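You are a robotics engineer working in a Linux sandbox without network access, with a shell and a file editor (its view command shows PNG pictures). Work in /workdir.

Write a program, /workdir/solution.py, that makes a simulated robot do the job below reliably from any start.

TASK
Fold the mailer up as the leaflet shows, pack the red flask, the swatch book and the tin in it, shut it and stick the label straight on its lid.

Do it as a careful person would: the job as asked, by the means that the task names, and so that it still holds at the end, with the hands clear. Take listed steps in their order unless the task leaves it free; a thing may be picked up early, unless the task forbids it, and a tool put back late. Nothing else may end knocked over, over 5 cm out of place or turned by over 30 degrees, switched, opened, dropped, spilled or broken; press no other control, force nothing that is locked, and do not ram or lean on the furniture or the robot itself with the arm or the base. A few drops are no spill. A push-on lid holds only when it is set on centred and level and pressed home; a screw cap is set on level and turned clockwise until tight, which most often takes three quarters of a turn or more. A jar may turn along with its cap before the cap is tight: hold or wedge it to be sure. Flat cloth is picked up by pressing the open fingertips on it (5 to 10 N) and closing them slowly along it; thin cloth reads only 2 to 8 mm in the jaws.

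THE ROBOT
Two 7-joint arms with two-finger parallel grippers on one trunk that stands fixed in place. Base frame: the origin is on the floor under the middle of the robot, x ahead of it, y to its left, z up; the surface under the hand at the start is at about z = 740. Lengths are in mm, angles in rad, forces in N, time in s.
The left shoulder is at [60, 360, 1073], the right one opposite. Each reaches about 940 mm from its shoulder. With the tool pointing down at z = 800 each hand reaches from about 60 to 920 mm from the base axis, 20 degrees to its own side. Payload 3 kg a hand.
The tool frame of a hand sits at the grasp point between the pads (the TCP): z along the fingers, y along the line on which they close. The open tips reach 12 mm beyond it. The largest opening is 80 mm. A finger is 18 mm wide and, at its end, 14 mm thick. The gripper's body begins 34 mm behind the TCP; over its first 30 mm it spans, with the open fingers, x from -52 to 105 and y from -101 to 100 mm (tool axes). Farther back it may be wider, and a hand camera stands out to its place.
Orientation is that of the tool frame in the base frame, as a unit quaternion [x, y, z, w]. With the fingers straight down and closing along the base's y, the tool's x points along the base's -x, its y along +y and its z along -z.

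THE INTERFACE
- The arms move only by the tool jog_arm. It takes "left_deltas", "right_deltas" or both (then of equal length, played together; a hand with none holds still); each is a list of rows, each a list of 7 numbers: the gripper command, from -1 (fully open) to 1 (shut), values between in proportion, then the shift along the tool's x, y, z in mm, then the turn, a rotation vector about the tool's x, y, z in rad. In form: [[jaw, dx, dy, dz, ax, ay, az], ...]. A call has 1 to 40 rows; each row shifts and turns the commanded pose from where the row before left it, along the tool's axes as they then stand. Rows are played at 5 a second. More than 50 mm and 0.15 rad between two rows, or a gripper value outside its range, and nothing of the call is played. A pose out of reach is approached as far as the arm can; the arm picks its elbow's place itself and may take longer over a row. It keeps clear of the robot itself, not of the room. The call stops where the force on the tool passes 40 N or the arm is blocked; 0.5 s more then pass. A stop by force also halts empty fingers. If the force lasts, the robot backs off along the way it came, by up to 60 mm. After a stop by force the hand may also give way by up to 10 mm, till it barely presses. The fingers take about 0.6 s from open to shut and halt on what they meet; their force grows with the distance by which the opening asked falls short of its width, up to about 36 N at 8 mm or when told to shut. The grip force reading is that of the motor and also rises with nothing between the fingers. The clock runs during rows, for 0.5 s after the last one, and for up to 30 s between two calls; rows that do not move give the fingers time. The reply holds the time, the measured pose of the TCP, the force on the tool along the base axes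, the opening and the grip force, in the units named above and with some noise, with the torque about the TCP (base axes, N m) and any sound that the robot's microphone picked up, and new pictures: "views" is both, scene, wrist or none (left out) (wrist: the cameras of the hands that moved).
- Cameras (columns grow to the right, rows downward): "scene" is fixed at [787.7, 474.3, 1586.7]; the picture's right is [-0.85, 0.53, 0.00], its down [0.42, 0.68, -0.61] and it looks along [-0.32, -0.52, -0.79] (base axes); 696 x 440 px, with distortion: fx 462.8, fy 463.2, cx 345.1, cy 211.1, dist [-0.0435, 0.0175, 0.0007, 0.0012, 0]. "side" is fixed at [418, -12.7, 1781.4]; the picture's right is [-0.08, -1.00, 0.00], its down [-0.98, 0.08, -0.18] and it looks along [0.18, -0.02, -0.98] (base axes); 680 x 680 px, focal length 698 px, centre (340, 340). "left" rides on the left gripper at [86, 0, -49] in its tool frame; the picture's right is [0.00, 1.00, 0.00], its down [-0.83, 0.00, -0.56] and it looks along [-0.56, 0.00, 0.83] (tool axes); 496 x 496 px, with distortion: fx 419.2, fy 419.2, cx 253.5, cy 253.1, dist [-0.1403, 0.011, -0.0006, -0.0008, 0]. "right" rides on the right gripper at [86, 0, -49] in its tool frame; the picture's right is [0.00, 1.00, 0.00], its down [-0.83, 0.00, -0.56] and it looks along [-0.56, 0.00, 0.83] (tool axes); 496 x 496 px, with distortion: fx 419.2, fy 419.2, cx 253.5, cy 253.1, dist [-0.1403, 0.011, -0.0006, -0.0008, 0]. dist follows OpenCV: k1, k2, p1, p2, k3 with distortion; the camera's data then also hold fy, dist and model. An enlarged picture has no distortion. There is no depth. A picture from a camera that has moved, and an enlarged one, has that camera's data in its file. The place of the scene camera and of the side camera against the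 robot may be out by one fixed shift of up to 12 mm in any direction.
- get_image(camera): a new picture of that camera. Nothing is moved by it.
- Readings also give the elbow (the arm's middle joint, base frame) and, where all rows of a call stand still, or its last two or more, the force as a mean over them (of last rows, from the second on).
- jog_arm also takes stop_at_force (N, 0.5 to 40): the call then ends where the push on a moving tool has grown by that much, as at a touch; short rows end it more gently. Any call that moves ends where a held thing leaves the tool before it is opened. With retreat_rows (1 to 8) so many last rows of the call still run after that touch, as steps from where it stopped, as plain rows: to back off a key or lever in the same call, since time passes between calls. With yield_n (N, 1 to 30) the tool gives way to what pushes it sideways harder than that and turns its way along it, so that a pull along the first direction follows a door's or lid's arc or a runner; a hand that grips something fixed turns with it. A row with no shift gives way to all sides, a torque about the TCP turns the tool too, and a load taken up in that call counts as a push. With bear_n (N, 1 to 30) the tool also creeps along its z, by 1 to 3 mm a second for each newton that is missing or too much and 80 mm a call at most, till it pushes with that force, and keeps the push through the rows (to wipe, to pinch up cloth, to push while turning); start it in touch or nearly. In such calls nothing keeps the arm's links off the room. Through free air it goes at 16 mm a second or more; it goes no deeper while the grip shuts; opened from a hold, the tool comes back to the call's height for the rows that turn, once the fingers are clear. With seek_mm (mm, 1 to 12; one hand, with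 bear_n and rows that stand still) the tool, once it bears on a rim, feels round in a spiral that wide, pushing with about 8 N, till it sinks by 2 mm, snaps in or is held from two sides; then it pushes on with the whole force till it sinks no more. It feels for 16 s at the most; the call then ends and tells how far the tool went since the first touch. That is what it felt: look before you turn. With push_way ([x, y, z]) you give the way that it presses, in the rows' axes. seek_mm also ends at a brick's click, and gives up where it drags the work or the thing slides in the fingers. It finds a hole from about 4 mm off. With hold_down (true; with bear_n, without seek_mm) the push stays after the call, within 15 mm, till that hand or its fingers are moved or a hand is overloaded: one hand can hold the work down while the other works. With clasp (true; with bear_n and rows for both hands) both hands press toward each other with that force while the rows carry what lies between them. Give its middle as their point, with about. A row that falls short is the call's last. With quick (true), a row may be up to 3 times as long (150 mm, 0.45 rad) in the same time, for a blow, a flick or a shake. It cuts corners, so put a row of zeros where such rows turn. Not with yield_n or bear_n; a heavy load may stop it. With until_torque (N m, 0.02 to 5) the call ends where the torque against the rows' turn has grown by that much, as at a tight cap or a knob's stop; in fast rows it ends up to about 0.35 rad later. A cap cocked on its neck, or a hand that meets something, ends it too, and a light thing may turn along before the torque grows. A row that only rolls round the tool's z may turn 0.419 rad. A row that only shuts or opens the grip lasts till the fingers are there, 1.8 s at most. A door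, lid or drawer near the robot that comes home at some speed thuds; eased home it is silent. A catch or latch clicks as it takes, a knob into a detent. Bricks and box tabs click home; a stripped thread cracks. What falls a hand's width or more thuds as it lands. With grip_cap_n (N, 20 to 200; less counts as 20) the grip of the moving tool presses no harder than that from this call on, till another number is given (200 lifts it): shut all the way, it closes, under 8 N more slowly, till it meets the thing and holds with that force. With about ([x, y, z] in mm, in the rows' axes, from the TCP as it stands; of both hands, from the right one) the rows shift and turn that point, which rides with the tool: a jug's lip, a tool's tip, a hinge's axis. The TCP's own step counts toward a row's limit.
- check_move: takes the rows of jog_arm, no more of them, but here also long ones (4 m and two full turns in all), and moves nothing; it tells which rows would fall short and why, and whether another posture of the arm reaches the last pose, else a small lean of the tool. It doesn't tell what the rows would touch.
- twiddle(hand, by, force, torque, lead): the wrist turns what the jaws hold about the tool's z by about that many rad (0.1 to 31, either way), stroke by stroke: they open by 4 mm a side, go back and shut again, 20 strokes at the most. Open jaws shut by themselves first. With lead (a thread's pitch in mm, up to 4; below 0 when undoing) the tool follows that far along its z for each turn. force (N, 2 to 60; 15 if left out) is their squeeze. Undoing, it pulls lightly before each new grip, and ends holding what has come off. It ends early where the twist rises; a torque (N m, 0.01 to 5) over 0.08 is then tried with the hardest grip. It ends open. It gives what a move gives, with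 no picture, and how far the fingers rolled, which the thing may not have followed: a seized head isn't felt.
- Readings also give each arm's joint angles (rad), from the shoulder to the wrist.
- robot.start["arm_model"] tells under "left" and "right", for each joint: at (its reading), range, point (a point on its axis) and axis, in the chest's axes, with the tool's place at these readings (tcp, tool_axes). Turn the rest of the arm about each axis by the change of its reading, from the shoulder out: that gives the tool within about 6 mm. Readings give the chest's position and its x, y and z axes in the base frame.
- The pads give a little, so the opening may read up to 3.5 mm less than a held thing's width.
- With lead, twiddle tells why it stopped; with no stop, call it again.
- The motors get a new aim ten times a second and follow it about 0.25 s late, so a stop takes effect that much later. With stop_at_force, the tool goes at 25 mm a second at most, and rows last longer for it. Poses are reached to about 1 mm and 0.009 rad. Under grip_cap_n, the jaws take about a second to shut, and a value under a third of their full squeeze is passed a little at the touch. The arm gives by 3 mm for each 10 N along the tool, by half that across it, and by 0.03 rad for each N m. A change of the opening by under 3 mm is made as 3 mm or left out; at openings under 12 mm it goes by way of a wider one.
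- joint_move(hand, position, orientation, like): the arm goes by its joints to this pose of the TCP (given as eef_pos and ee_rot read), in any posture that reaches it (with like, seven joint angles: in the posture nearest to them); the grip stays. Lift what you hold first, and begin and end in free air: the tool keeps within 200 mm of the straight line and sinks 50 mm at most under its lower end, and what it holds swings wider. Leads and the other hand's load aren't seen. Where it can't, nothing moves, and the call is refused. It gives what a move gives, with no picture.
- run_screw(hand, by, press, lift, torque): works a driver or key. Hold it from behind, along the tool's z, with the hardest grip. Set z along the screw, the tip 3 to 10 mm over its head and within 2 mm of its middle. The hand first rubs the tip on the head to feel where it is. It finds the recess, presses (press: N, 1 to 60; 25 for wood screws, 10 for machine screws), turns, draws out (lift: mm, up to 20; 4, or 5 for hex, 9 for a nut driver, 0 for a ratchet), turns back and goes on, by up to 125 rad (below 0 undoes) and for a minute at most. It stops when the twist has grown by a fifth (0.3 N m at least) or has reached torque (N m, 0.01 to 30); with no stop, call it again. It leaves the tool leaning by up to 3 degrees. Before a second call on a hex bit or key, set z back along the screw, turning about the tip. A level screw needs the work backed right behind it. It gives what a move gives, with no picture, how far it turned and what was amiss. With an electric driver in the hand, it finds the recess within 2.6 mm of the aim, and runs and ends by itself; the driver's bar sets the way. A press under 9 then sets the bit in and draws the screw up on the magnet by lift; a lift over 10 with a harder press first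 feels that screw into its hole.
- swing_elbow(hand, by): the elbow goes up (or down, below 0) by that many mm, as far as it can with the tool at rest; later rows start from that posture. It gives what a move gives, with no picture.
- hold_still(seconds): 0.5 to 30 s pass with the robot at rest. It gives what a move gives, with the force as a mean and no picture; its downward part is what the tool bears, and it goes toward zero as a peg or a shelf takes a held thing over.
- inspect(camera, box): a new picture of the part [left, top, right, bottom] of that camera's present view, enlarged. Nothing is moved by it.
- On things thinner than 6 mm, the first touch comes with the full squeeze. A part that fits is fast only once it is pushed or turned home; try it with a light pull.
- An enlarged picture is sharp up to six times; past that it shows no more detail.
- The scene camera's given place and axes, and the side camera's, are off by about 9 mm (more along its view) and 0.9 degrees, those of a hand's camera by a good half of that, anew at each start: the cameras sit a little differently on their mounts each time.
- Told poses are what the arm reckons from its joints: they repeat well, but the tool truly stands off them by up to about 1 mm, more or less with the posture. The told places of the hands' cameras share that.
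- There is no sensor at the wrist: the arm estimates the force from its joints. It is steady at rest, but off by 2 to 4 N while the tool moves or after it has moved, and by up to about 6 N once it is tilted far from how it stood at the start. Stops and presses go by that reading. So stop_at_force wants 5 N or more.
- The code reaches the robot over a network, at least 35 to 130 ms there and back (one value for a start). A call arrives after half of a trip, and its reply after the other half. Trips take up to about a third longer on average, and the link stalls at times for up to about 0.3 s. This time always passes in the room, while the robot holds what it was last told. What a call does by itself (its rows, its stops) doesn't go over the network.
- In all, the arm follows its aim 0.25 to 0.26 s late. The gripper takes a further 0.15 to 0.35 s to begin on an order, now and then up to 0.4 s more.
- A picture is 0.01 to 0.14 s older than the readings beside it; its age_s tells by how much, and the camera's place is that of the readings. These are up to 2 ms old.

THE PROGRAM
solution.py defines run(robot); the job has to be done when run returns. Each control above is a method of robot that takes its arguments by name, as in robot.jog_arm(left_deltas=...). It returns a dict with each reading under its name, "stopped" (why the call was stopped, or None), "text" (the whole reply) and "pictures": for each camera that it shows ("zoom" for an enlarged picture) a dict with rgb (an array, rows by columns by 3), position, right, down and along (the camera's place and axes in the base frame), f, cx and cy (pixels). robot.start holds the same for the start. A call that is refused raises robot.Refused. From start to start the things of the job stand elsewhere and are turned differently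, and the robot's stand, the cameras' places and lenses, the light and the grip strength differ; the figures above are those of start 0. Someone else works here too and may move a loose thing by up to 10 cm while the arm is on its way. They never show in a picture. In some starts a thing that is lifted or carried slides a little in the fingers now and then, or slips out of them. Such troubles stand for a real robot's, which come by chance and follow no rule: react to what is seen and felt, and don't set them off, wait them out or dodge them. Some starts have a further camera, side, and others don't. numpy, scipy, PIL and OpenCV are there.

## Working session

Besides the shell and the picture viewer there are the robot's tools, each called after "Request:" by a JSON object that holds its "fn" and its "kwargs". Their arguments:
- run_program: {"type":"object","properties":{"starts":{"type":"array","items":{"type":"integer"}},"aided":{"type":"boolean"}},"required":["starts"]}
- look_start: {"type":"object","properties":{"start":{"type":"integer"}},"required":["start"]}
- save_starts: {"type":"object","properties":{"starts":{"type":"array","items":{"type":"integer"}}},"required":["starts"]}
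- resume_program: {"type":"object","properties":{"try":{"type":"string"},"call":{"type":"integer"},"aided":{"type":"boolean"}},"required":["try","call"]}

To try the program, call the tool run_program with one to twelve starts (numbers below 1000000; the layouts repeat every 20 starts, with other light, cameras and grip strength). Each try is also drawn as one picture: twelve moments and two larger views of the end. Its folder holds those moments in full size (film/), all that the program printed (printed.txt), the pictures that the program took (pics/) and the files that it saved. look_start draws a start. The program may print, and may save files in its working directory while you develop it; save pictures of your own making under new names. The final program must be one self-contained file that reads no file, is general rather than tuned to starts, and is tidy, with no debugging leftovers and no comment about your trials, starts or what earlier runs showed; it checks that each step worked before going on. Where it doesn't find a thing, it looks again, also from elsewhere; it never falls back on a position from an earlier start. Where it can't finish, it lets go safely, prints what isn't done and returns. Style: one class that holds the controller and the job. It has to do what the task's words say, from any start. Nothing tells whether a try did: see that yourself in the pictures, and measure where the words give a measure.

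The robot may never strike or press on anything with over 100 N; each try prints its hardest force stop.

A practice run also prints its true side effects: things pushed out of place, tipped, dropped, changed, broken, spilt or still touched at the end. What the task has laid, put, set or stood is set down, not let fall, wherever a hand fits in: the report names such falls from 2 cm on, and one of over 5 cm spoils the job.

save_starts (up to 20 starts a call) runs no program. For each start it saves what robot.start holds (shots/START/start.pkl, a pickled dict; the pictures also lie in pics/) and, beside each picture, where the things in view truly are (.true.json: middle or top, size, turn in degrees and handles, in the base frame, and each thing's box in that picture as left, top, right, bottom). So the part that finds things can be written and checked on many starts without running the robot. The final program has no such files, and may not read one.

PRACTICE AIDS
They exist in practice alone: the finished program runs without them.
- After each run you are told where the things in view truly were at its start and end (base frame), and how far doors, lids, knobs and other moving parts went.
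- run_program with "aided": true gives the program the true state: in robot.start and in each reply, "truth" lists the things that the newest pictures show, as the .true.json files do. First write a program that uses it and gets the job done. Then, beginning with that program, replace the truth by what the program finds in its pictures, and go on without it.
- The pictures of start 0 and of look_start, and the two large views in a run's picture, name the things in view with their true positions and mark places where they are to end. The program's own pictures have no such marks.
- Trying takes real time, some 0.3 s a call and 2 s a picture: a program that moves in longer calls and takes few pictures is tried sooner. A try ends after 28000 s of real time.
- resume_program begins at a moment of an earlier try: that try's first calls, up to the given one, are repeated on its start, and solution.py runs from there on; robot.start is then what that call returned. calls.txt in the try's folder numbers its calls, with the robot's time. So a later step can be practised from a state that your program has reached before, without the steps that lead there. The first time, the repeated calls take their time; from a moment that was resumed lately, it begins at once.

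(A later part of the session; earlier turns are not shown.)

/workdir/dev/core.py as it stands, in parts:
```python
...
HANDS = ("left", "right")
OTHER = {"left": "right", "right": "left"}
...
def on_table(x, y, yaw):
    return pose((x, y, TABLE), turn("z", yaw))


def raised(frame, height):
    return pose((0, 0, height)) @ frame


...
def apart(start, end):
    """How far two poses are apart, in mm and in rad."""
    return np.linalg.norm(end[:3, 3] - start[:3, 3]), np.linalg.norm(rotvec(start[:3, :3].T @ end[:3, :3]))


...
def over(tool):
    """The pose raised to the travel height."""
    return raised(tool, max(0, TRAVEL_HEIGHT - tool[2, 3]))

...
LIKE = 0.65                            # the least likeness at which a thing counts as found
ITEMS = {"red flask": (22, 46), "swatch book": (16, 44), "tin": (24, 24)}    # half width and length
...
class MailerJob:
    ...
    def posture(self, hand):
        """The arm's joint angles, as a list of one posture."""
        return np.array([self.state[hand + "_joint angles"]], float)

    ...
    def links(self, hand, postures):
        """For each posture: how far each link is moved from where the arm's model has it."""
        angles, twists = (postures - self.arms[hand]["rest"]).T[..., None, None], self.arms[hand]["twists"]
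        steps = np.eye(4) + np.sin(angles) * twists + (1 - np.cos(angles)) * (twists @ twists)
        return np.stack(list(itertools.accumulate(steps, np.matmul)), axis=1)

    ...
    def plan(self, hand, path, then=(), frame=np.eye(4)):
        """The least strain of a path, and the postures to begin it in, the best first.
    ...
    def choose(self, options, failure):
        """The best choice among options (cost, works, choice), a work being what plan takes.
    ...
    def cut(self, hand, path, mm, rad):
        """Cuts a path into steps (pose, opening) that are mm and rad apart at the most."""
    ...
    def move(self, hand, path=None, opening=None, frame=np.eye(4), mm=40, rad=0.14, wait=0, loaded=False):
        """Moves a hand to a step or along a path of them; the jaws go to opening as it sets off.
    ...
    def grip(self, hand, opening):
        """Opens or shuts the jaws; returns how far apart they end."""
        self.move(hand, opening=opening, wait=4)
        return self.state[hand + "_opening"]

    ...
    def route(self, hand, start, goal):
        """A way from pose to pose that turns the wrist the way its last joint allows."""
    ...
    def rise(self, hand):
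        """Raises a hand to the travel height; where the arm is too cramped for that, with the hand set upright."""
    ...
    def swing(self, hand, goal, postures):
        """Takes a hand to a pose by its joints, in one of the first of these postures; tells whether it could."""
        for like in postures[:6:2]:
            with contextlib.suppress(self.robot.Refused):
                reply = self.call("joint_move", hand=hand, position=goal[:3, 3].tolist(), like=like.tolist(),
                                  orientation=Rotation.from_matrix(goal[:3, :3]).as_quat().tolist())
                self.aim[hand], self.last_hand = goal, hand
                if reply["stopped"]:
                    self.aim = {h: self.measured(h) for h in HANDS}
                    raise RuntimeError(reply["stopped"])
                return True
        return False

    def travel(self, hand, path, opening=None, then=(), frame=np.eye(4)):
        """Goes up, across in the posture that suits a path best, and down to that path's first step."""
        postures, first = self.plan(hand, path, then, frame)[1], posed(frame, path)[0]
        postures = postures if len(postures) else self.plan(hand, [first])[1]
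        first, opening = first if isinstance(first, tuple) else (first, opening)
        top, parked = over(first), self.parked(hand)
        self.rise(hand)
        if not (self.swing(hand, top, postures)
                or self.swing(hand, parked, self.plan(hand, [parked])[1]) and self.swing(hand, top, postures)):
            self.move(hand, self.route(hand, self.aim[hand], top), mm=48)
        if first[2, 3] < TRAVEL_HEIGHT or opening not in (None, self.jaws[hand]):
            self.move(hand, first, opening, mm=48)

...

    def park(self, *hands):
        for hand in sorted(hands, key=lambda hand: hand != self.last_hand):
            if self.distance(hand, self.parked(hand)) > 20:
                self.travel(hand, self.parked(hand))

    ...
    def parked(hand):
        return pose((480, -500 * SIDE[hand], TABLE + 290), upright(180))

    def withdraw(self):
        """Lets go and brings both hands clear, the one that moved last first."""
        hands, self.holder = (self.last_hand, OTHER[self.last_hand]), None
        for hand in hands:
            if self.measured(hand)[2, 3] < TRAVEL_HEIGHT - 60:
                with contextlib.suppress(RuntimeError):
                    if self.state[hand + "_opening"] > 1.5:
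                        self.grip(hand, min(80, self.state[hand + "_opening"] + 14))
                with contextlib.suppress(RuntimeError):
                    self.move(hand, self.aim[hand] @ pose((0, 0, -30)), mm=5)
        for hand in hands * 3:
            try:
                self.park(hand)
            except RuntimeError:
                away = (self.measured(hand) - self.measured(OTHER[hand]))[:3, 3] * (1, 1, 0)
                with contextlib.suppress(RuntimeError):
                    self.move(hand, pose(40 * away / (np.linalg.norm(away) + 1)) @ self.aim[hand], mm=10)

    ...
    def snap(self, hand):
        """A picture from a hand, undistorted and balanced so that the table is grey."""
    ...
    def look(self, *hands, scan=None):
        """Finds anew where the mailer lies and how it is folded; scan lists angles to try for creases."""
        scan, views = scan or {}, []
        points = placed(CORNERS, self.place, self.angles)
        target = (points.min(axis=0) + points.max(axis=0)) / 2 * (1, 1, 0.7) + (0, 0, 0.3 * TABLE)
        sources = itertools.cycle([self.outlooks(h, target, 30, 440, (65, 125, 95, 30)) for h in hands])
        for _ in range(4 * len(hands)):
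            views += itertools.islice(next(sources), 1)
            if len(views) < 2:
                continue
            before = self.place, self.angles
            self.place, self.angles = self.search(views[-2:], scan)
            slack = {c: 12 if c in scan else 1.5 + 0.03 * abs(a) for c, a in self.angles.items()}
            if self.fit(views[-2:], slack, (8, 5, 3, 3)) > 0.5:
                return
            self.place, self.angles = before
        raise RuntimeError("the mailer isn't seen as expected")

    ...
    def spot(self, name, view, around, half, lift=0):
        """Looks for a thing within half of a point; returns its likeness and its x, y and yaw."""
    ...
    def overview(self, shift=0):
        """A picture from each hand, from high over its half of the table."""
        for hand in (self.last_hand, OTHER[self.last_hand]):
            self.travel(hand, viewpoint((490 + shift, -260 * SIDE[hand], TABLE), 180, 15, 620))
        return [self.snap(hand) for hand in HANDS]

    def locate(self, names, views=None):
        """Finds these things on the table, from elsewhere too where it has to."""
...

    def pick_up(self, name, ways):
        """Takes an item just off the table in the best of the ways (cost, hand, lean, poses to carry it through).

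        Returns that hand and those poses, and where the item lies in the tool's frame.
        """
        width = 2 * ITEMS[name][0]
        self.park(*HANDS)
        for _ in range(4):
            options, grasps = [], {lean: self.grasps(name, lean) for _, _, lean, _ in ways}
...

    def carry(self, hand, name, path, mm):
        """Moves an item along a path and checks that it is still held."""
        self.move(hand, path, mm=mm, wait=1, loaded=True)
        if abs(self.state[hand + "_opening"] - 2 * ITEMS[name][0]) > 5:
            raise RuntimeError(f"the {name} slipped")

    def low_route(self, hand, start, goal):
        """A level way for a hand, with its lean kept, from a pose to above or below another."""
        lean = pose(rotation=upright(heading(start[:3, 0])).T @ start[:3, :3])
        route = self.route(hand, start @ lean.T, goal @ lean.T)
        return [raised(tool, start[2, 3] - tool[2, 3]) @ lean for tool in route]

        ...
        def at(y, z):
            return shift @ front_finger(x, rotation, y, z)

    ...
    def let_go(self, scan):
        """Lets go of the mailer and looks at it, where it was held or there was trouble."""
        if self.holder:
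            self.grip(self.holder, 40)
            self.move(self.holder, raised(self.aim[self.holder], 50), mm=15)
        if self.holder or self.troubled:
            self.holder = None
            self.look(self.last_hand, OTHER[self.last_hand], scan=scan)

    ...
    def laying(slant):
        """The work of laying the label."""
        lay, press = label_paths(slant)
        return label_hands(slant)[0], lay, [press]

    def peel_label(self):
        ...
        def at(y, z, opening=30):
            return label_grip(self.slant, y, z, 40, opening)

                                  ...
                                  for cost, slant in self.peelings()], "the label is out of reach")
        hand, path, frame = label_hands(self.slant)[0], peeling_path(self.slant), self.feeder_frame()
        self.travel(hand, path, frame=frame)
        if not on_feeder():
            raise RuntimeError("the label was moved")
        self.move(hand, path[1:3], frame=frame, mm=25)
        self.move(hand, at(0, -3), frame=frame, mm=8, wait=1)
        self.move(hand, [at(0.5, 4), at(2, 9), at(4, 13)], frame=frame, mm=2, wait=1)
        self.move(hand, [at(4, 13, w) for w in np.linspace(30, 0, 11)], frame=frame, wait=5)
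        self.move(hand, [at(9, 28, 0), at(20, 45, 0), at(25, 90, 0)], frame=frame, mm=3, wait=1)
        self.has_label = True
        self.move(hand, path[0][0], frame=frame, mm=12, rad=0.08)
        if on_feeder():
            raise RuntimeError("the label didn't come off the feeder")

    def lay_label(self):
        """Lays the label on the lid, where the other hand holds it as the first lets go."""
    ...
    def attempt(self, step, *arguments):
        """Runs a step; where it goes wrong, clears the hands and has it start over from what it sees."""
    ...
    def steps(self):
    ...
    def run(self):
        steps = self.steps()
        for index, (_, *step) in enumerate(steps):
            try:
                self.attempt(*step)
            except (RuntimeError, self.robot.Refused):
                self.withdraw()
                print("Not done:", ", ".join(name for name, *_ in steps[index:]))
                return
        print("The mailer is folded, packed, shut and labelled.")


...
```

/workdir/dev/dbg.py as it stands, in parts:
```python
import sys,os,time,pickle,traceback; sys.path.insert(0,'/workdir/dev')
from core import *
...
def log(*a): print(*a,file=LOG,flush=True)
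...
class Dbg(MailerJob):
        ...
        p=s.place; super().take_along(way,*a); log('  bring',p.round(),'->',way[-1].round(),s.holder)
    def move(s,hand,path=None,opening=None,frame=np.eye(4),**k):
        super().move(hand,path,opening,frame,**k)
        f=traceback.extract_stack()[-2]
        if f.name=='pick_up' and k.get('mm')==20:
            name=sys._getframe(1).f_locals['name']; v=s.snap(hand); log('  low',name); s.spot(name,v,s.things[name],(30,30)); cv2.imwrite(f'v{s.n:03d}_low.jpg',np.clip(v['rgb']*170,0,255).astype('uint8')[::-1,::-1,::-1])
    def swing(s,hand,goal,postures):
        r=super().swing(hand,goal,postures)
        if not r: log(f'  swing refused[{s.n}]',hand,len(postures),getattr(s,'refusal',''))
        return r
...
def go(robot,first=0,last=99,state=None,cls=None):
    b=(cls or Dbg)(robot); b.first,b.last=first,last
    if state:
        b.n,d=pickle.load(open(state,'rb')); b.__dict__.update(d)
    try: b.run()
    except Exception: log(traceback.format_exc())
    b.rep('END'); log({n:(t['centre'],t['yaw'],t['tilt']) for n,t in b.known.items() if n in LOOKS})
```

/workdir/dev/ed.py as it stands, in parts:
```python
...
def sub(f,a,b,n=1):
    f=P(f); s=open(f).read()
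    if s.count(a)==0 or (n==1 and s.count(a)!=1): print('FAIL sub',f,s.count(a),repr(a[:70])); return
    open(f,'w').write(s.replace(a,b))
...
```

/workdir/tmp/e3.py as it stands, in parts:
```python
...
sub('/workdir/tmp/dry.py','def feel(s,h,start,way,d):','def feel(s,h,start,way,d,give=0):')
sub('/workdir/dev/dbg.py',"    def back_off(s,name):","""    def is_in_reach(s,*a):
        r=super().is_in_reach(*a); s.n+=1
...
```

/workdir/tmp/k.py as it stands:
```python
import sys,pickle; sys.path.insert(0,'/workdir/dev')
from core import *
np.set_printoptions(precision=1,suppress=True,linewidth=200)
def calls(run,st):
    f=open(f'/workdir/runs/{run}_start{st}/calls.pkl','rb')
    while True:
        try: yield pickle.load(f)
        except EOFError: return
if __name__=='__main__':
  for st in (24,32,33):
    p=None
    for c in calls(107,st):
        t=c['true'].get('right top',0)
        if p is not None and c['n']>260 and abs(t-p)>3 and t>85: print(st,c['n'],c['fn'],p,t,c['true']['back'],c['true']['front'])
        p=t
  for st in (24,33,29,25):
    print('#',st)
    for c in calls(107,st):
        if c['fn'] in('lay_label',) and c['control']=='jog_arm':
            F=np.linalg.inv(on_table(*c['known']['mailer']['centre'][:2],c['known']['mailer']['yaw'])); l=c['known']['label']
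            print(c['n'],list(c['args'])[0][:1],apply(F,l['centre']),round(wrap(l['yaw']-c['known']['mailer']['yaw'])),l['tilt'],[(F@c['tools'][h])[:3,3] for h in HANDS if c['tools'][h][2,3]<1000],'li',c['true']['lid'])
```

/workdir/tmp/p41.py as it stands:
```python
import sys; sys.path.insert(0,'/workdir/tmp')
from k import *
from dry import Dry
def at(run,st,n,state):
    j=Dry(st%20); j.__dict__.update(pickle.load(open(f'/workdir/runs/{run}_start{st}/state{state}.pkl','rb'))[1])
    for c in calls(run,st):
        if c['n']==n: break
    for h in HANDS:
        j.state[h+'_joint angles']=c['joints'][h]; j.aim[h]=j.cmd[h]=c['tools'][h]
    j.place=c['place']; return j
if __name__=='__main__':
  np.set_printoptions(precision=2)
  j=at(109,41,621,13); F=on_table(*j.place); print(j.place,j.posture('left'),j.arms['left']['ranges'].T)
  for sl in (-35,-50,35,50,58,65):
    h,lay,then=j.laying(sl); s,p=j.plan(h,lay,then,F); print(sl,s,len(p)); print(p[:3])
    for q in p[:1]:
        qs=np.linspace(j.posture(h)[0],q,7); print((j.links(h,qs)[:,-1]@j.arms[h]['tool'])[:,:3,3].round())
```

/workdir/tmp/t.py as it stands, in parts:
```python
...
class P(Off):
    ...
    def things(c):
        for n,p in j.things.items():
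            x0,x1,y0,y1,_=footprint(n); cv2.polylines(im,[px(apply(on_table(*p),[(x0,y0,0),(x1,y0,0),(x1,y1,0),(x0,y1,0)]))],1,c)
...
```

```bash
cd /workdir; cp -r src tmp/src_109; sed -n 88,94p src/20_geom.py; grep -n "LIKE" src/35_things.py; cat > tmp/e1.py <<'E'
import sys; sys.path.insert(0,'/workdir/dev')
from ed import *
sub('60','''        scan, views = scan or {}, []
''','''        scan, views = scan or {}, []
        for hand in self.last_first(hands):
            self.rise(hand)
''')
sub('50','''    def park(self, *hands):
        for hand in sorted(hands, key=lambda hand: hand != self.last_hand):
''','''    def last_first(self, hands):
        """These hands with the one that moved last first, as it is the one that can always get out."""
        return sorted(hands, key=lambda hand: hand != self.last_hand)

    def park(self, *hands):
        for hand in self.last_first(hands):
''')
sub('50','''        """Lets go and brings both hands clear, the one that moved last first."""
        hands, self.holder = (self.last_hand, OTHER[self.last_hand]), None
''','''        """Lets go and brings both hands clear."""
        hands, self.holder = self.last_first(HANDS), None
''')
sub('65','for hand in (self.last_hand, OTHER[self.last_hand]):','for hand in self.last_first(HANDS):')
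sub('80','self.look(self.last_hand, OTHER[self.last_hand], scan=scan)','self.look(*self.last_first(HANDS), scan=scan)')
sub('50','''        for like in postures[:6:2]:
''','''        for like in postures[:6:2] if len(postures) > 4 else postures:
''')
sub('50','''        top, parked = over(first), self.parked(hand)
        self.rise(hand)
        if not (self.swing(hand, top, postures)
                or self.swing(hand, parked, self.plan(hand, [parked])[1]) and self.swing(hand, top, postures)):
            self.move(hand, self.route(hand, self.aim[hand], top), mm=48)
''','''        self.rise(hand)
        if not any(self.swing(hand, over(first), postures) for _ in self.stopovers(hand, postures[:1])):
            self.move(hand, self.route(hand, self.aim[hand], over(first)), mm=48)
''')
sub('50','''    def travel(self, hand,''','''    def stopovers(self, hand, posture):
        """Yields at each place from which to swing into a posture: here, halfway there, parked, halfway again."""
        yield
        for halve in (True, False, True) if len(posture) else ():
            middle = (self.posture(hand) + posture) / 2
            stop = over(self.links(hand, middle)[0, -1] @ self.arms[hand]["tool"]) if halve else self.parked(hand)
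            if self.swing(hand, stop, middle if halve else self.plan(hand, [stop])[1]):
                yield

    def travel(self, hand,''')
sub('85','''        self.move(hand, [at(4, 13, w) for w in np.linspace(30, 0, 11)], frame=frame, wait=5)
        self.move(hand, [at(9, 28, 0), at(20, 45, 0), at(25, 90, 0)], frame=frame, mm=3, wait=1)
        self.has_label = True
''','''        self.has_label = True
        with contextlib.suppress(RuntimeError):          # the jolt of the jaws as they meet may stop the call
            self.move(hand, [at(4, 13, w) for w in np.linspace(30, 0, 11)], frame=frame, wait=4)
        self.move(hand, at(4, 13, 0), frame=frame, mm=3, wait=3)
        self.move(hand, [at(9, 28, 0), at(20, 45, 0), at(25, 90, 0)], frame=frame, mm=3, wait=1)
''')
sub('90','''        for index, (_, *step) in enumerate(steps):
            try:
                self.attempt(*step)
            except (RuntimeError, self.robot.Refused):
                self.withdraw()
                print("Not done:", ", ".join(name for name, *_ in steps[index:]))
                return
        print("The mailer is folded, packed, shut and labelled.")
''','''        with contextlib.suppress(RuntimeError, self.robot.Refused):
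            while steps:
                self.attempt(*steps[0][1:])
                steps.pop(0)
        self.withdraw()
        if steps:
            print("Not done:", ", ".join(name for name, *_ in steps))
        else:
            print("The mailer is folded, packed, shut and labelled.")
''')
cut('75','    def pick_up(self, name, ways):','    def carry(self','''    def reach_for(self, name, ways):
        """Brings a hand over an item in the best of the ways (cost, hand, lean, poses to carry it through).

        Returns that hand, those poses and the grasp.
        """
        for _ in range(4):
            options, grasps = [], {lean: self.grasps(name, lean) for _, _, lean, _ in ways}
            for cost, hand, lean, onward in ways:
                for clash, tool in grasps[lean]:
                    path = [raised(tool, 85), tool, *self.low_route(hand, raised(tool, 26), onward[0]), *onward]
                    options.append((cost + clash + 3 * len(path), [(hand, path)], (hand, lean, onward, path)))
            hand, lean, onward, path = self.choose(options, f"the {name} is out of reach")
            self.park(OTHER[hand])
            self.travel(hand, path, 2 * ITEMS[name][0] + 14)
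            likeness, place = self.spot(name, self.snap(hand), self.things[name], (30, 30))
            if likeness < LIKE - 0.12:
                self.locate([name])
                self.park(*HANDS)
                continue
            moved, self.things[name] = np.linalg.norm((place - self.things[name])[:2]), place
            if moved < 8:
                return hand, onward, min((tool for _, tool in self.grasps(name, lean)),
                                         key=lambda tool: apart(tool, path[1])[1])
        raise RuntimeError(f"the {name} isn't seen well")

    def is_still_there(self, name, hand):
        """Looks from close by, where the fingers hide part of it, whether an item lies as it did."""
        likeness, place = self.spot(name, self.snap(hand), self.things[name], (15, 15))
        return likeness > LIKE / 2 and np.linalg.norm((place - self.things[name])[:2]) < 11

    def pick_up(self, name, ways):
        """Takes an item just off the table; returns the hand, its way on and the item's place in its frame."""
        self.park(*HANDS)
        for _ in range(2):
            hand, onward, tool = self.reach_for(name, ways)
            self.move(hand, raised(tool, 28), mm=20)
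            if self.is_still_there(name, hand):
                break
        self.move(hand, tool, mm=8, wait=1)
        if abs(self.grip(hand, 0) - 2 * ITEMS[name][0]) > 5:
            raise RuntimeError(f"the {name} isn't in the fingers")
        self.carry(hand, name, [raised(tool, 26)], 8)
        return hand, onward, np.linalg.inv(tool) @ on_table(*self.things[name])

''')
E
python tmp/e1.py; python - <<'E'
import re
s=open('/workdir/dev/dbg.py').read()
a=s.index('    def move(s,hand,path=None'); b=s.index('    def swing(s,')
s=s[:a]+'''    def is_still_there(s,*a):
        r=super().is_still_there(*a)
        if not r: log('  NOT STILL THERE',a)
        return r
'''+s[b:]
open('/workdir/dev/dbg.py','w').write(s)
E
cat dev/ed.py | head -30; sed -n '/def pick_up/,/def low_route/p' dev/core.py | tail -22
```

```text
def only_pose(step):
    return step[0] if isinstance(step, tuple) else step


def over(tool):
    """The pose raised to the travel height."""
    return raised(tool, max(0, TRAVEL_HEIGHT - tool[2, 3]))
17:LIKE = 0.65                            # the least likeness at which a thing counts as found
import glob,re,os
def P(f): return glob.glob(f'/workdir/src/{f}*')[0] if '/' not in f else f
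def sub(f,a,b,n=1):
    f=P(f); s=open(f).read()
    if s.count(a)==0 or (n==1 and s.count(a)!=1): print('FAIL sub',f,s.count(a),repr(a[:70])); return
    open(f,'w').write(s.replace(a,b))
def cut(f,a,b,new):
    f=P(f); s=open(f).read()
    try: i=s.index(a); j=s.index(b,i) if b else len(s)
    except ValueError: print('FAIL cut',f,repr(a[:50]),repr((b or '')[:50])); return
    open(f,'w').write(s[:i]+new+s[j:])
import atexit; atexit.register(lambda: os.system('/workdir/dev/mk; cd /workdir/dev; python -c "import core"'))
    def pick_up(self, name, ways):
        """Takes an item just off the table; returns the hand, its way on and the item's place in its frame."""
        self.park(*HANDS)
        for _ in range(2):
            hand, onward, tool = self.reach_for(name, ways)
            self.move(hand, raised(tool, 28), mm=20)
            if self.is_still_there(name, hand):
                break
        self.move(hand, tool, mm=8, wait=1)
        if abs(self.grip(hand, 0) - 2 * ITEMS[name][0]) > 5:
            raise RuntimeError(f"the {name} isn't in the fingers")
        self.carry(hand, name, [raised(tool, 26)], 8)
        return hand, onward, np.linalg.inv(tool) @ on_table(*self.things[name])

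    def carry(self, hand, name, path, mm):
        """Moves an item along a path and checks that it is still held."""
        self.move(hand, path, mm=mm, wait=1, loaded=True)
        if abs(self.state[hand + "_opening"] - 2 * ITEMS[name][0]) > 5:
            raise RuntimeError(f"the {name} slipped")

    def low_route(self, hand, start, goal):
```

```bash
cd /workdir; timeout 300 python tmp/dry.py 1 2>&1 | tail -5; python - <<'E'
import sys; sys.path.insert(0,'/workdir/tmp')
from p41 import *
j=at(109,41,621,13)
class R(Exception): pass
j.robot.Refused=R
c=j.call; n=[0]
def call(ctl,**k):
    n[0]+=1; print(ctl,np.round(k.get('position',0)),np.round(k.get('like',0),2))
    if n[0]<3: raise R()
    return c(ctl,**k)
j.call=call; np.set_printoptions(precision=2)
j.go(*j.laying(-35)[:2],then=j.laying(-35)[2])
E
sed -i 's/tries=2/tries=3/' dev/dbg.py; dev/bundle
```

```text
1 2:[428. -52. -15.] 3:[488. -40. -83.] aside tin 4:[ 548.  176. -104.] 5:[548.  56. -97.] 6:[428. -40. -76.] slant -35 | T 1068 pics 73 calls 398 cpu 25
Traceback (most recent call last):
  File "<stdin>", line 12, in <module>
  File "/workdir/dev/core.py", line 884, in go
    self.travel(hand, path, opening, then, on_table(*self.place))
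    ~~~~~~~~~~~^^^^^^^^^^^^^^^^^^^^^^^^^^^^^^^^^^^^^^^^^^^^^^^^^^
  File "/workdir/dev/core.py", line 873, in travel
    postures, first = self.plan(hand, path, then, frame)[1], posed(frame, path)[0]
                      ~~~~~~~~~^^^^^^^^^^^^^^^^^^^^^^^^^
  File "/workdir/tmp/dry.py", line 38, in plan
    if traceback.extract_stack()[-2].line.startswith('postures, first') and r[0]>80: s.gaps['strain '+s.where()]=-min(r[0],999)
                                                                                                      ~~~~~~~^^
  File "/workdir/tmp/dry.py", line 16, in where
    return f[-1].name if f[-1].name not in('park',) or len(f)<2 else f[-2].name+'.park'
                         ~^^^^
IndexError: list index out of range
```

```bash
cd /workdir; python - <<'E'
import sys; sys.path.insert(0,'/workdir/tmp')
from p41 import *
j=at(109,41,621,13); j.where=lambda:''
class R(Exception): pass
j.robot.Refused=R
c=j.call; n=[0]
def call(ctl,**k):
    n[0]+=1; print(ctl,np.round(k.get('position',0)),np.round(k.get('like',0),2))
    if n[0]<3: raise R()
    return c(ctl,**k)
j.call=call; np.set_printoptions(precision=2)
j.go(*j.laying(-35)[:2],then=j.laying(-35)[2])
E
```

```text
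joint_move [ 397.  -60. 1005.] [-0.53 -1.16  1.65  2.43  2.23  0.32  1.01]
joint_move [ 397.  -60. 1005.] [ 0.88 -0.06  0.    2.45 -2.2   0.38 -1.83]
joint_move [ 511.  117. 1193.] [-0.43 -0.71  0.83  2.45  1.12  0.63  0.34]
joint_move [ 397.  -60. 1005.] [-0.53 -1.16  1.65  2.43  2.23  0.32  1.01]
jog_arm 0 0
```

Request:
{"fn": "run_program", "kwargs": {"starts": [65,66,68,69,71,73,74,78,60,61,77,64], "aided": true}}

```text
start 65: the program ran to its end; ended at 1385 s after 713 calls; force stops 0; side effects: none; picture: runs/113_start65/film.png
truly, at the start (base frame, mm): mailer middle [343.0, -25.0, 742.0], turned -86.0 degrees; red flask middle [476.0, 262.0, 749.0], turned -54.0 degrees; mailer inside top [347.0, -25.0, 743.0], turned -86.0 degrees; swatch book middle [535.0, 368.0, 748.0], turned 62.0 degrees; tin middle [277.0, 300.0, 749.0], turned -40.0 degrees; label middle [510.0, -332.0, 815.0], turned -77.0 degrees; mailer back wall middle [427.0, -19.0, 742.0], turned to -0.1 degrees (shut 90.0, open 0.0); mailer right back ear middle [433.0, -134.0, 742.0], turned to -0.0 degrees (shut 90.0, open 0.0); mailer right outer wall middle [351.0, -146.0, 742.0], turned to 0.0 degrees (shut 90.0, open 0.0); mailer lid middle [509.0, -13.0, 742.0], turned to 0.0 degrees (shut 90.0, open 0.0); mailer right lid wing middle [517.0, -115.0, 742.0], turned to 0.0 degrees (shut 90.0, open 0.0); mailer right wall top middle [354.0, -177.0, 742.0], turned to -0.0 degrees (shut 90.0, open 0.0); mailer left back ear middle [417.0, 95.0, 742.0], turned to -0.0 degrees (shut 90.0, open 0.0); mailer front wall middle [259.0, -31.0, 742.0], turned to -0.0 degrees (shut 90.0, open 0.0); mailer right inner wall middle [356.0, -207.0, 742.0], turned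 to 0.0 degrees (shut 90.0, open 0.0); mailer left outer wall middle [334.0, 96.0, 742.0], turned to 0.0 degrees (shut 90.0, open 0.0)
truly, at the end (base frame, mm): mailer middle [448.0, 85.0, 741.0], turned -101.0 degrees; red flask middle [457.0, 131.0, 752.0], turned -101.0 degrees; mailer inside top [452.0, 84.0, 743.0], turned -101.0 degrees; swatch book middle [441.0, 36.0, 751.0], turned 80.0 degrees; tin middle [435.0, 82.0, 752.0], turned -50.0 degrees; label middle [510.0, -332.0, 815.0], turned -77.0 degrees; label feeder middle [553.0, -321.0, 777.0], turned -77.0 degrees; short divider middle [500.0, 700.0, 768.0], turned -90.0 degrees; white plug middle [464.0, -670.0, 747.0], turned -90.0 degrees; long divider middle [530.0, 700.0, 768.0], turned -90.0 degrees; long divider middle [560.0, 700.0, 768.0], turned -90.0 degrees; white plug middle [464.0, -720.0, 747.0], turned -90.0 degrees; white lead middle [335.0, -695.0, 743.0]; mailer left wall top middle [465.0, 173.0, 797.0], turned to 90.1 degrees (shut 90.0, open 0.0); mailer left outer wall middle [465.0, 177.0, 769.0], turned to 89.5 degrees (shut 90.0, open 0.0); mailer left front ear middle [433.0, 179.0, 768.0], turned to 89.5 degrees (shut 90.0, open 0.0)
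truly, parts that move: mailer back wall turns from 90 (shut) to 0 (open) degrees: -0.1 at the start, -0.1 to 146 on the way, 90.9 at the end; mailer right back ear turns from 90 (shut) to 0 (open) degrees: -0 at the start, -27.3 to 138 on the way, 89.5 at the end; mailer right outer wall turns from 90 (shut) to 0 (open) degrees: 0 at the start, 0 to 90.5 on the way, 89.5 at the end; mailer lid turns from 90 (shut) to 0 (open) degrees: 0 at the start, -35.5 to 91.5 on the way, 91.5 at the end; mailer right lid wing turns from 90 (shut) to 0 (open) degrees: 0 at the start, 0 to 160.6 on the way, 96.2 at the end; mailer right wall top turns from 90 (shut) to 0 (open) degrees: -0 at the start, -0 to 89.6 on the way, 87.3 at the end; mailer left back ear turns from 90 (shut) to 0 (open) degrees: -0 at the start, -27.3 to 138.7 on the way, 89.5 at the end; mailer front wall turns from 90 (shut) to 0 (open) degrees: -0 at the start, -0 to 135.6 on the way, 89.5 at the end
Not done: shutting the lid, the label

start 66: the program ran to its end; ended at 1168 s after 616 calls; force stops 0; side effects: none; picture: runs/113_start66/film.png
truly, at the start (base frame, mm): mailer middle [372.0, -3.0, 741.0], turned -82.0 degrees; red flask middle [372.0, 249.0, 749.0], turned 68.0 degrees; mailer inside top [376.0, -3.0, 743.0], turned -82.0 degrees; swatch book middle [538.0, 309.0, 748.0], turned 114.0 degrees; tin middle [430.0, 347.0, 749.0], turned 151.0 degrees; label middle [320.0, -363.0, 815.0], turned -101.0 degrees; mailer leaflet middle [785.0, -106.0, 873.0], turned -91.0 degrees; mailer left inner wall middle [347.0, 177.0, 741.0], turned to 0.0 degrees (shut 90.0, open 0.0); mailer left back ear middle [438.0, 122.0, 741.0], turned to 0.0 degrees (shut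 90.0, open 0.0); mailer right lid wing middle [552.0, -81.0, 741.0], turned to 0.0 degrees (shut 90.0, open 0.0); mailer left wall top middle [351.0, 147.0, 741.0], turned to 0.0 degrees (shut 90.0, open 0.0); mailer left lid wing middle [524.0, 121.0, 741.0], turned to 0.0 degrees (shut 90.0, open 0.0); mailer left outer wall middle [355.0, 117.0, 741.0], turned to -0.0 degrees (shut 90.0, open 0.0); mailer right back ear middle [469.0, -105.0, 741.0], turned to 0.0 degrees (shut 90.0, open 0.0); mailer tuck flap middle [615.0, 31.0, 741.0], turned to -0.0 degrees (shut 90.0, open 0.0); mailer lid middle [537.0, 20.0, 741.0], turned to -0.0 degrees (shut 90.0, open 0.0)
truly, at the end (base frame, mm): mailer middle [486.0, 83.0, 741.0], turned -107.0 degrees; red flask middle [501.0, 132.0, 752.0], turned 67.0 degrees; mailer inside top [490.0, 82.0, 743.0], turned -107.0 degrees; swatch book middle [473.0, 39.0, 751.0], turned 74.0 degrees; tin middle [472.0, 86.0, 752.0], turned 164.0 degrees; label middle [320.0, -363.0, 815.0], turned -101.0 degrees; label feeder middle [364.0, -372.0, 777.0], turned -101.0 degrees; short divider middle [490.0, 700.0, 768.0], turned -90.0 degrees; short divider middle [520.0, 700.0, 768.0], turned -90.0 degrees; white plug middle [514.0, -670.0, 747.0], turned -90.0 degrees; case cover middle [363.0, 700.0, 788.0], turned -90.0 degrees; short divider middle [550.0, 700.0, 768.0], turned -90.0 degrees; long divider middle [580.0, 700.0, 768.0], turned -90.0 degrees; long divider middle [610.0, 700.0, 768.0], turned -90.0 degrees; white lead middle [385.0, -695.0, 743.0]; white plug middle [514.0, -720.0, 747.0], turned -90.0 degrees
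truly, parts that move: mailer left inner wall turns from 90 (shut) to 0 (open) degrees: 0 at the start, 0 to 102.8 on the way, 88.6 at the end; mailer left back ear turns from 90 (shut) to 0 (open) degrees: 0 at the start, -23.1 to 141.1 on the way, 89.5 at the end; mailer right lid wing turns from 90 (shut) to 0 (open) degrees: 0 at the start, -0.3 to 160.4 on the way, 95.6 at the end; mailer left wall top turns from 90 (shut) to 0 (open) degrees: 0 at the start, 0 to 99.3 on the way, 90.6 at the end; mailer left lid wing turns from 90 (shut) to 0 (open) degrees: 0 at the start, -0.5 to 157.7 on the way, 94.3 at the end; mailer left outer wall turns from 90 (shut) to 0 (open) degrees: -0 at the start, -0 to 90.5 on the way, 89.5 at the end; mailer right back ear turns from 90 (shut) to 0 (open) degrees: 0 at the start, -23.1 to 140.5 on the way, 89.5 at the end; mailer tuck flap turns from 90 (shut) to 0 (open) degrees: -0 at the start, -1.1 to 118.4 on the way, 88 at the end
Not done: shutting the lid, the label

start 68: the program ran to its end; ended at 1221 s after 632 calls; force stops 1, the hardest at 40 N; side effects: none; picture: runs/113_start68/film.png
truly, at the start (base frame, mm): mailer middle [395.0, -37.0, 742.0], turned -104.0 degrees; red flask middle [326.0, 192.0, 749.0], turned -82.0 degrees; mailer inside top [399.0, -38.0, 743.0], turned -104.0 degrees; swatch book middle [539.0, 206.0, 748.0], turned -167.0 degrees; tin middle [553.0, 74.0, 749.0], turned -110.0 degrees; label middle [421.0, -436.0, 815.0], turned -97.0 degrees; mailer right lid wing middle [533.0, -176.0, 742.0], turned to 0.0 degrees (shut 90.0, open 0.0); mailer tuck flap middle [633.0, -95.0, 741.0], turned to -0.0 degrees (shut 90.0, open 0.0); mailer leaflet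 middle [787.0, -54.0, 873.0], turned -81.0 degrees; mailer lid middle [556.0, -76.0, 742.0], turned to 0.0 degrees (shut 90.0, open 0.0); mailer right back ear middle [448.0, -168.0, 742.0], turned to -0.0 degrees (shut 90.0, open 0.0); label feeder middle [466.0, -442.0, 777.0], turned -97.0 degrees; mailer back wall middle [477.0, -57.0, 742.0], turned to -0.1 degrees (shut 90.0, open 0.0); mailer left lid wing middle [582.0, 22.0, 742.0], turned to 0.0 degrees (shut 90.0, open 0.0); mailer right wall top middle [358.0, -184.0, 742.0], turned to -0.0 degrees (shut 90.0, open 0.0); mailer right outer wall middle [366.0, -154.0, 742.0], turned to 0.0 degrees (shut 90.0, open 0.0)
truly, at the end (base frame, mm): mailer middle [463.0, -96.0, 741.0], turned -80.0 degrees; red flask middle [454.0, -49.0, 752.0], turned -80.0 degrees; mailer inside top [467.0, -96.0, 743.0], turned -80.0 degrees; swatch book middle [471.0, -144.0, 751.0], turned -79.0 degrees; tin middle [453.0, -103.0, 752.0], turned -100.0 degrees; label middle [461.0, -120.0, 796.0], turned -80.0 degrees; label feeder middle [466.0, -441.0, 777.0], turned -97.0 degrees; short divider middle [550.0, 600.0, 768.0], turned -90.0 degrees; long divider middle [580.0, 600.0, 768.0], turned -90.0 degrees; long divider middle [610.0, 600.0, 768.0], turned -90.0 degrees; mailer right wall top middle [479.0, -185.0, 797.0], turned to 87.2 degrees (shut 90.0, open 0.0); mailer right outer wall middle [479.0, -188.0, 769.0], turned to 89.5 degrees (shut 90.0, open 0.0); mailer right front ear middle [447.0, -191.0, 768.0], turned to 89.5 degrees (shut 90.0, open 0.0); mailer right inner wall middle [478.0, -181.0, 770.0], turned to 92.1 degrees (shut 90.0, open 0.0); mailer right lid wing middle [477.0, -175.0, 774.0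], turned to 94.9 degrees (shut 90.0, open 0.0); mailer right back ear middle [509.0, -179.0, 767.0], turned to 89.5 degrees (shut 90.0, open 0.0)
truly, parts that move: mailer right lid wing turns from 90 (shut) to 0 (open) degrees: 0 at the start, 0 to 158.8 on the way, 94.9 at the end; mailer tuck flap turns from 90 (shut) to 0 (open) degrees: -0 at the start, -1.4 to 119.6 on the way, 88 at the end; mailer lid turns from 90 (shut) to 0 (open) degrees: 0 at the start, -37.1 to 91.5 on the way, 91.5 at the end; mailer right back ear turns from 90 (shut) to 0 (open) degrees: -0 at the start, -27.9 to 141.8 on the way, 89.5 at the end; mailer back wall turns from 90 (shut) to 0 (open) degrees: -0.1 at the start, -0.1 to 146.6 on the way, 90.9 at the end; mailer left lid wing turns from 90 (shut) to 0 (open) degrees: 0 at the start, 0 to 158 on the way, 94.2 at the end; mailer right wall top turns from 90 (shut) to 0 (open) degrees: -0 at the start, -0 to 89.8 on the way, 87.2 at the end; mailer right outer wall turns from 90 (shut) to 0 (open) degrees: 0 at the start, 0 to 90.5 on the way, 89.5 at the end
The mailer is folded, packed, shut and labelled.

start 69: the program ran to its end; ended at 1165 s after 595 calls; force stops 0; side effects: none; picture: runs/113_start69/film.png
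truly, at the start (base frame, mm): mailer middle [481.0, 54.0, 741.0], turned -94.0 degrees; red flask middle [348.0, 179.0, 749.0], turned 140.0 degrees; mailer inside top [485.0, 53.0, 743.0], turned -94.0 degrees; swatch book middle [406.0, 342.0, 748.0], turned 98.0 degrees; tin middle [611.0, 352.0, 749.0], turned -1.0 degrees; label middle [544.0, -384.0, 815.0], turned -53.0 degrees; mailer right inner wall middle [467.0, -128.0, 741.0], turned to 0.0 degrees (shut 90.0, open 0.0); mailer right wall top middle [469.0, -98.0, 741.0], turned to 0.0 degrees (shut 90.0, open 0.0); mailer right back ear middle [555.0, -67.0, 741.0], turned to 0.0 degrees (shut 90.0, open 0.0); mailer right outer wall middle [472.0, -67.0, 741.0], turned to -0.0 degrees (shut 90.0, open 0.0); mailer right lid wing middle [640.0, -61.0, 741.0], turned to 0.0 degrees (shut 90.0, open 0.0); mailer right front ear middle [390.0, -54.0, 741.0], turned to -0.0 degrees (shut 90.0, open 0.0); label feeder middle [580.0, -357.0, 777.0], turned -53.0 degrees; mailer back wall middle [565.0, 47.0, 741.0], turned to -0.0 degrees (shut 90.0, open 0.0); mailer left inner wall middle [494.0, 235.0, 741.0], turned to 0.0 degrees (shut 90.0, open 0.0); mailer lid middle [647.0, 41.0, 741.0], turned to -0.0 degrees (shut 90.0, open 0.0)
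truly, at the end (base frame, mm): mailer middle [501.0, 20.0, 741.0], turned -93.0 degrees; red flask middle [504.0, 68.0, 752.0], turned 81.0 degrees; mailer inside top [505.0, 20.0, 743.0], turned -93.0 degrees; swatch book middle [498.0, -28.0, 751.0], turned 87.0 degrees; tin middle [489.0, 16.0, 752.0], turned -4.0 degrees; label middle [495.0, -4.0, 796.0], turned -93.0 degrees; case cover middle [413.0, 650.0, 788.0], turned -90.0 degrees; label feeder middle [580.0, -357.0, 777.0], turned -53.0 degrees; short divider middle [600.0, 650.0, 768.0], turned -90.0 degrees; long divider middle [630.0, 650.0, 768.0], turned -90.0 degrees; white plug middle [564.0, -720.0, 747.0], turned -90.0 degrees; white lead middle [435.0, -745.0, 743.0]; white plug middle [564.0, -770.0, 747.0], turned -90.0 degrees
truly, parts that move: mailer right inner wall turns from 90 (shut) to 0 (open) degrees: 0 at the start, 0 to 120.2 on the way, 91.7 at the end; mailer right wall top turns from 90 (shut) to 0 (open) degrees: 0 at the start, 0 to 89.7 on the way, 87.6 at the end; mailer right back ear turns from 90 (shut) to 0 (open) degrees: 0 at the start, -23.9 to 138.2 on the way, 89.5 at the end; mailer right outer wall turns from 90 (shut) to 0 (open) degrees: -0 at the start, -0 to 90.5 on the way, 89.5 at the end; mailer right lid wing turns from 90 (shut) to 0 (open) degrees: 0 at the start, -0.1 to 159.3 on the way, 95.2 at the end; mailer right front ear turns from 90 (shut) to 0 (open) degrees: -0 at the start, -2.6 to 133.2 on the way, 89.5 at the end; mailer back wall turns from 90 (shut) to 0 (open) degrees: -0 at the start, -0 to 144.8 on the way, 90.9 at the end; mailer left inner wall turns from 90 (shut) to 0 (open) degrees: 0 at the start, 0 to 108.3 on the way, 90.1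 at the end
The mailer is folded, packed, shut and labelled.

start 71: the program ran to its end; ended at 1377 s after 708 calls; force stops 0; side effects: none; picture: runs/113_start71/film.png
truly, at the start (base frame, mm): mailer middle [490.0, -27.0, 741.0], turned -103.0 degrees; red flask middle [548.0, 296.0, 749.0], turned 57.0 degrees; mailer inside top [494.0, -28.0, 743.0], turned -103.0 degrees; swatch book middle [666.0, 191.0, 748.0], turned -134.0 degrees; tin middle [761.0, 270.0, 749.0], turned 21.0 degrees; label middle [506.0, -383.0, 815.0], turned -75.0 degrees; mailer left inner wall middle [531.0, 150.0, 741.0], turned to 0.0 degrees (shut 90.0, open 0.0); mailer left wall top middle [524.0, 121.0, 741.0], turned to 0.0 degrees (shut 90.0, open 0.0); mailer left outer wall middle [517.0, 91.0, 741.0], turned to -0.0 degrees (shut 90.0, open 0.0); mailer left front ear middle [435.0, 103.0, 741.0], turned to -0.0 degrees (shut 90.0, open 0.0); mailer left back ear middle [596.0, 66.0, 741.0], turned to 0.0 degrees (shut 90.0, open 0.0); mailer right lid wing middle [630.0, -165.0, 741.0], turned to 0.0 degrees (shut 90.0, open 0.0); mailer right back ear middle [544.0, -158.0, 741.0], turned to 0.0 degrees (shut 90.0, open 0.0); mailer front wall middle [408.0, -8.0, 741.0], turned to 0.0 degrees (shut 90.0, open 0.0); label feeder middle [550.0, -371.0, 777.0], turned -75.0 degrees; mailer right wall top middle [455.0, -175.0, 741.0], turned to 0.0 degrees (shut 90.0, open 0.0)
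truly, at the end (base frame, mm): mailer middle [574.0, -13.0, 741.0], turned -101.0 degrees; red flask middle [587.0, 33.0, 752.0], turned 71.0 degrees; mailer inside top [577.0, -14.0, 743.0], turned -101.0 degrees; swatch book middle [568.0, -61.0, 751.0], turned -100.0 degrees; tin middle [563.0, -16.0, 752.0], turned 40.0 degrees; label middle [564.0, -37.0, 796.0], turned -101.0 degrees; case cover middle [513.0, 650.0, 788.0], turned -90.0 degrees; label feeder middle [550.0, -371.0, 777.0], turned -75.0 degrees; short divider middle [640.0, 650.0, 768.0], turned -90.0 degrees; short divider middle [670.0, 650.0, 768.0], turned -90.0 degrees; short divider middle [700.0, 650.0, 768.0], turned -90.0 degrees; white lead middle [535.0, -745.0, 743.0]; long divider middle [730.0, 650.0, 768.0], turned -90.0 degrees; white plug middle [664.0, -720.0, 747.0], turned -90.0 degrees; long divider middle [760.0, 650.0, 768.0], turned -90.0 degrees; white plug middle [664.0, -770.0, 747.0], turned -90.0 degrees
truly, parts that move: mailer left inner wall turns from 90 (shut) to 0 (open) degrees: 0 at the start, -0.2 to 108.9 on the way, 89.7 at the end; mailer left wall top turns from 90 (shut) to 0 (open) degrees: 0 at the start, -0.3 to 99.5 on the way, 89.6 at the end; mailer left outer wall turns from 90 (shut) to 0 (open) degrees: -0 at the start, -0 to 90.5 on the way, 89.5 at the end; mailer left front ear turns from 90 (shut) to 0 (open) degrees: -0 at the start, -4.9 to 137.9 on the way, 89.5 at the end; mailer left back ear turns from 90 (shut) to 0 (open) degrees: 0 at the start, -18.4 to 138.3 on the way, 89.5 at the end; mailer right lid wing turns from 90 (shut) to 0 (open) degrees: 0 at the start, 0 to 161.8 on the way, 96.4 at the end; mailer right back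 ear turns from 90 (shut) to 0 (open) degrees: 0 at the start, -18.4 to 137.5 on the way, 89.5 at the end; mailer front wall turns from 90 (shut) to 0 (open) degrees: 0 at the start, 0 to 137.1 on the way, 89.4 at the end
The mailer is folded, packed, shut and labelled.

start 73: the program ran to its end; ended at 1137 s after 579 calls; force stops 0; side effects: none; picture: runs/113_start73/film.png
truly, at the start (base frame, mm): mailer middle [552.0, 94.0, 742.0], turned -100.0 degrees; red flask middle [508.0, 267.0, 752.0], turned 2.0 degrees; mailer inside top [556.0, 94.0, 743.0], turned -100.0 degrees; swatch book middle [584.0, 389.0, 748.0], turned 172.0 degrees; tin middle [742.0, 284.0, 749.0], turned 12.0 degrees; label middle [555.0, -352.0, 815.0], turned -113.0 degrees; mailer left front ear middle [490.0, 221.0, 741.0], turned to -0.0 degrees (shut 90.0, open 0.0); mailer left inner wall middle [582.0, 274.0, 741.0], turned to 0.0 degrees (shut 90.0, open 0.0); mailer left wall top middle [577.0, 244.0, 741.0], turned to 0.0 degrees (shut 90.0, open 0.0); mailer left outer wall middle [572.0, 214.0, 742.0], turned to -0.0 degrees (shut 90.0, open 0.0); mailer right inner wall middle [522.0, -85.0, 741.0], turned to 0.0 degrees (shut 90.0, open 0.0); mailer right wall top middle [527.0, -55.0, 741.0], turned to 0.0 degrees (shut 90.0, open 0.0); mailer front wall middle [470.0, 108.0, 742.0], turned to 0.0 degrees (shut 90.0, open 0.0); mailer right back ear middle [615.0, -33.0, 741.0], turned to 0.0 degrees (shut 90.0, open 0.0); mailer right outer wall middle [532.0, -25.0, 741.0], turned to 0.0 degrees (shut 90.0, open 0.0); mailer left back ear middle [653.0, 194.0, 742.0], turned to 0.0 degrees (shut 90.0, open 0.0)
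truly, at the end (base frame, mm): mailer middle [575.0, 34.0, 741.0], turned -101.0 degrees; red flask middle [586.0, 80.0, 752.0], turned 73.0 degrees; mailer inside top [579.0, 33.0, 743.0], turned -101.0 degrees; swatch book middle [566.0, -15.0, 751.0], turned -101.0 degrees; tin middle [564.0, 31.0, 752.0], turned 32.0 degrees; label middle [567.0, 12.0, 796.0], turned -100.0 degrees; label feeder middle [596.0, -369.0, 777.0], turned -113.0 degrees; case cover middle [563.0, 700.0, 788.0], turned -90.0 degrees; white lead middle [585.0, -695.0, 743.0]; short divider middle [690.0, 700.0, 768.0], turned -90.0 degrees; white plug middle [714.0, -670.0, 747.0], turned -90.0 degrees; short divider middle [720.0, 700.0, 768.0], turned -90.0 degrees; short divider middle [750.0, 700.0, 768.0], turned -90.0 degrees; white plug middle [714.0, -720.0, 747.0], turned -90.0 degrees; long divider middle [780.0, 700.0, 768.0], turned -90.0 degrees
truly, parts that move: mailer left front ear turns from 90 (shut) to 0 (open) degrees: -0 at the start, -4.9 to 135.2 on the way, 89.5 at the end; mailer left inner wall turns from 90 (shut) to 0 (open) degrees: 0 at the start, 0 to 102.7 on the way, 89.7 at the end; mailer left wall top turns from 90 (shut) to 0 (open) degrees: 0 at the start, 0 to 99.4 on the way, 89.5 at the end; mailer left outer wall turns from 90 (shut) to 0 (open) degrees: -0 at the start, -0 to 90.5 on the way, 89.5 at the end; mailer right inner wall turns from 90 (shut) to 0 (open) degrees: 0 at the start, 0 to 122 on the way, 91.8 at the end; mailer right wall top turns from 90 (shut) to 0 (open) degrees: 0 at the start, 0 to 89.9 on the way, 87.5 at the end; mailer front wall turns from 90 (shut) to 0 (open) degrees: 0 at the start, 0 to 137.1 on the way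, 89.4 at the end; mailer right back ear turns from 90 (shut) to 0 (open) degrees: 0 at the start, -20.2 to 139.4 on the way, 89.5 at the end
The mailer is folded, packed, shut and labelled.

start 74: the program ran to its end; ended at 1345 s after 667 calls; force stops 0; side effects: none; picture: runs/113_start74/film.png
truly, at the start (base frame, mm): mailer middle [398.0, -25.0, 741.0], turned -121.0 degrees; red flask middle [250.0, 207.0, 749.0], turned -6.0 degrees; mailer inside top [402.0, -27.0, 743.0], turned -121.0 degrees; swatch book middle [314.0, 291.0, 748.0], turned 84.0 degrees; tin middle [362.0, 210.0, 749.0], turned 61.0 degrees; label middle [424.0, -334.0, 815.0], turned -115.0 degrees; mailer leaflet middle [782.0, -60.0, 873.0], turned -90.0 degrees; mailer tuck flap middle [607.0, -153.0, 741.0], turned to -0.0 degrees (shut 90.0, open 0.0); mailer lid middle [540.0, -112.0, 741.0], turned to -0.0 degrees (shut 90.0, open 0.0); mailer right lid wing middle [488.0, -200.0, 741.0], turned to 0.0 degrees (shut 90.0, open 0.0); mailer left lid wing middle [595.0, -25.0, 741.0], turned to 0.0 degrees (shut 90.0, open 0.0); mailer back wall middle [470.0, -69.0, 741.0], turned to -0.0 degrees (shut 90.0, open 0.0); label feeder middle [464.0, -353.0, 777.0], turned -115.0 degrees; mailer right back ear middle [409.0, -166.0, 741.0], turned to 0.0 degrees (shut 90.0, open 0.0); mailer left back ear middle [529.0, 30.0, 741.0], turned to 0.0 degrees (shut 90.0, open 0.0); mailer left inner wall middle [493.0, 130.0, 741.0], turned to 0.0 degrees (shut 90.0, open 0.0)
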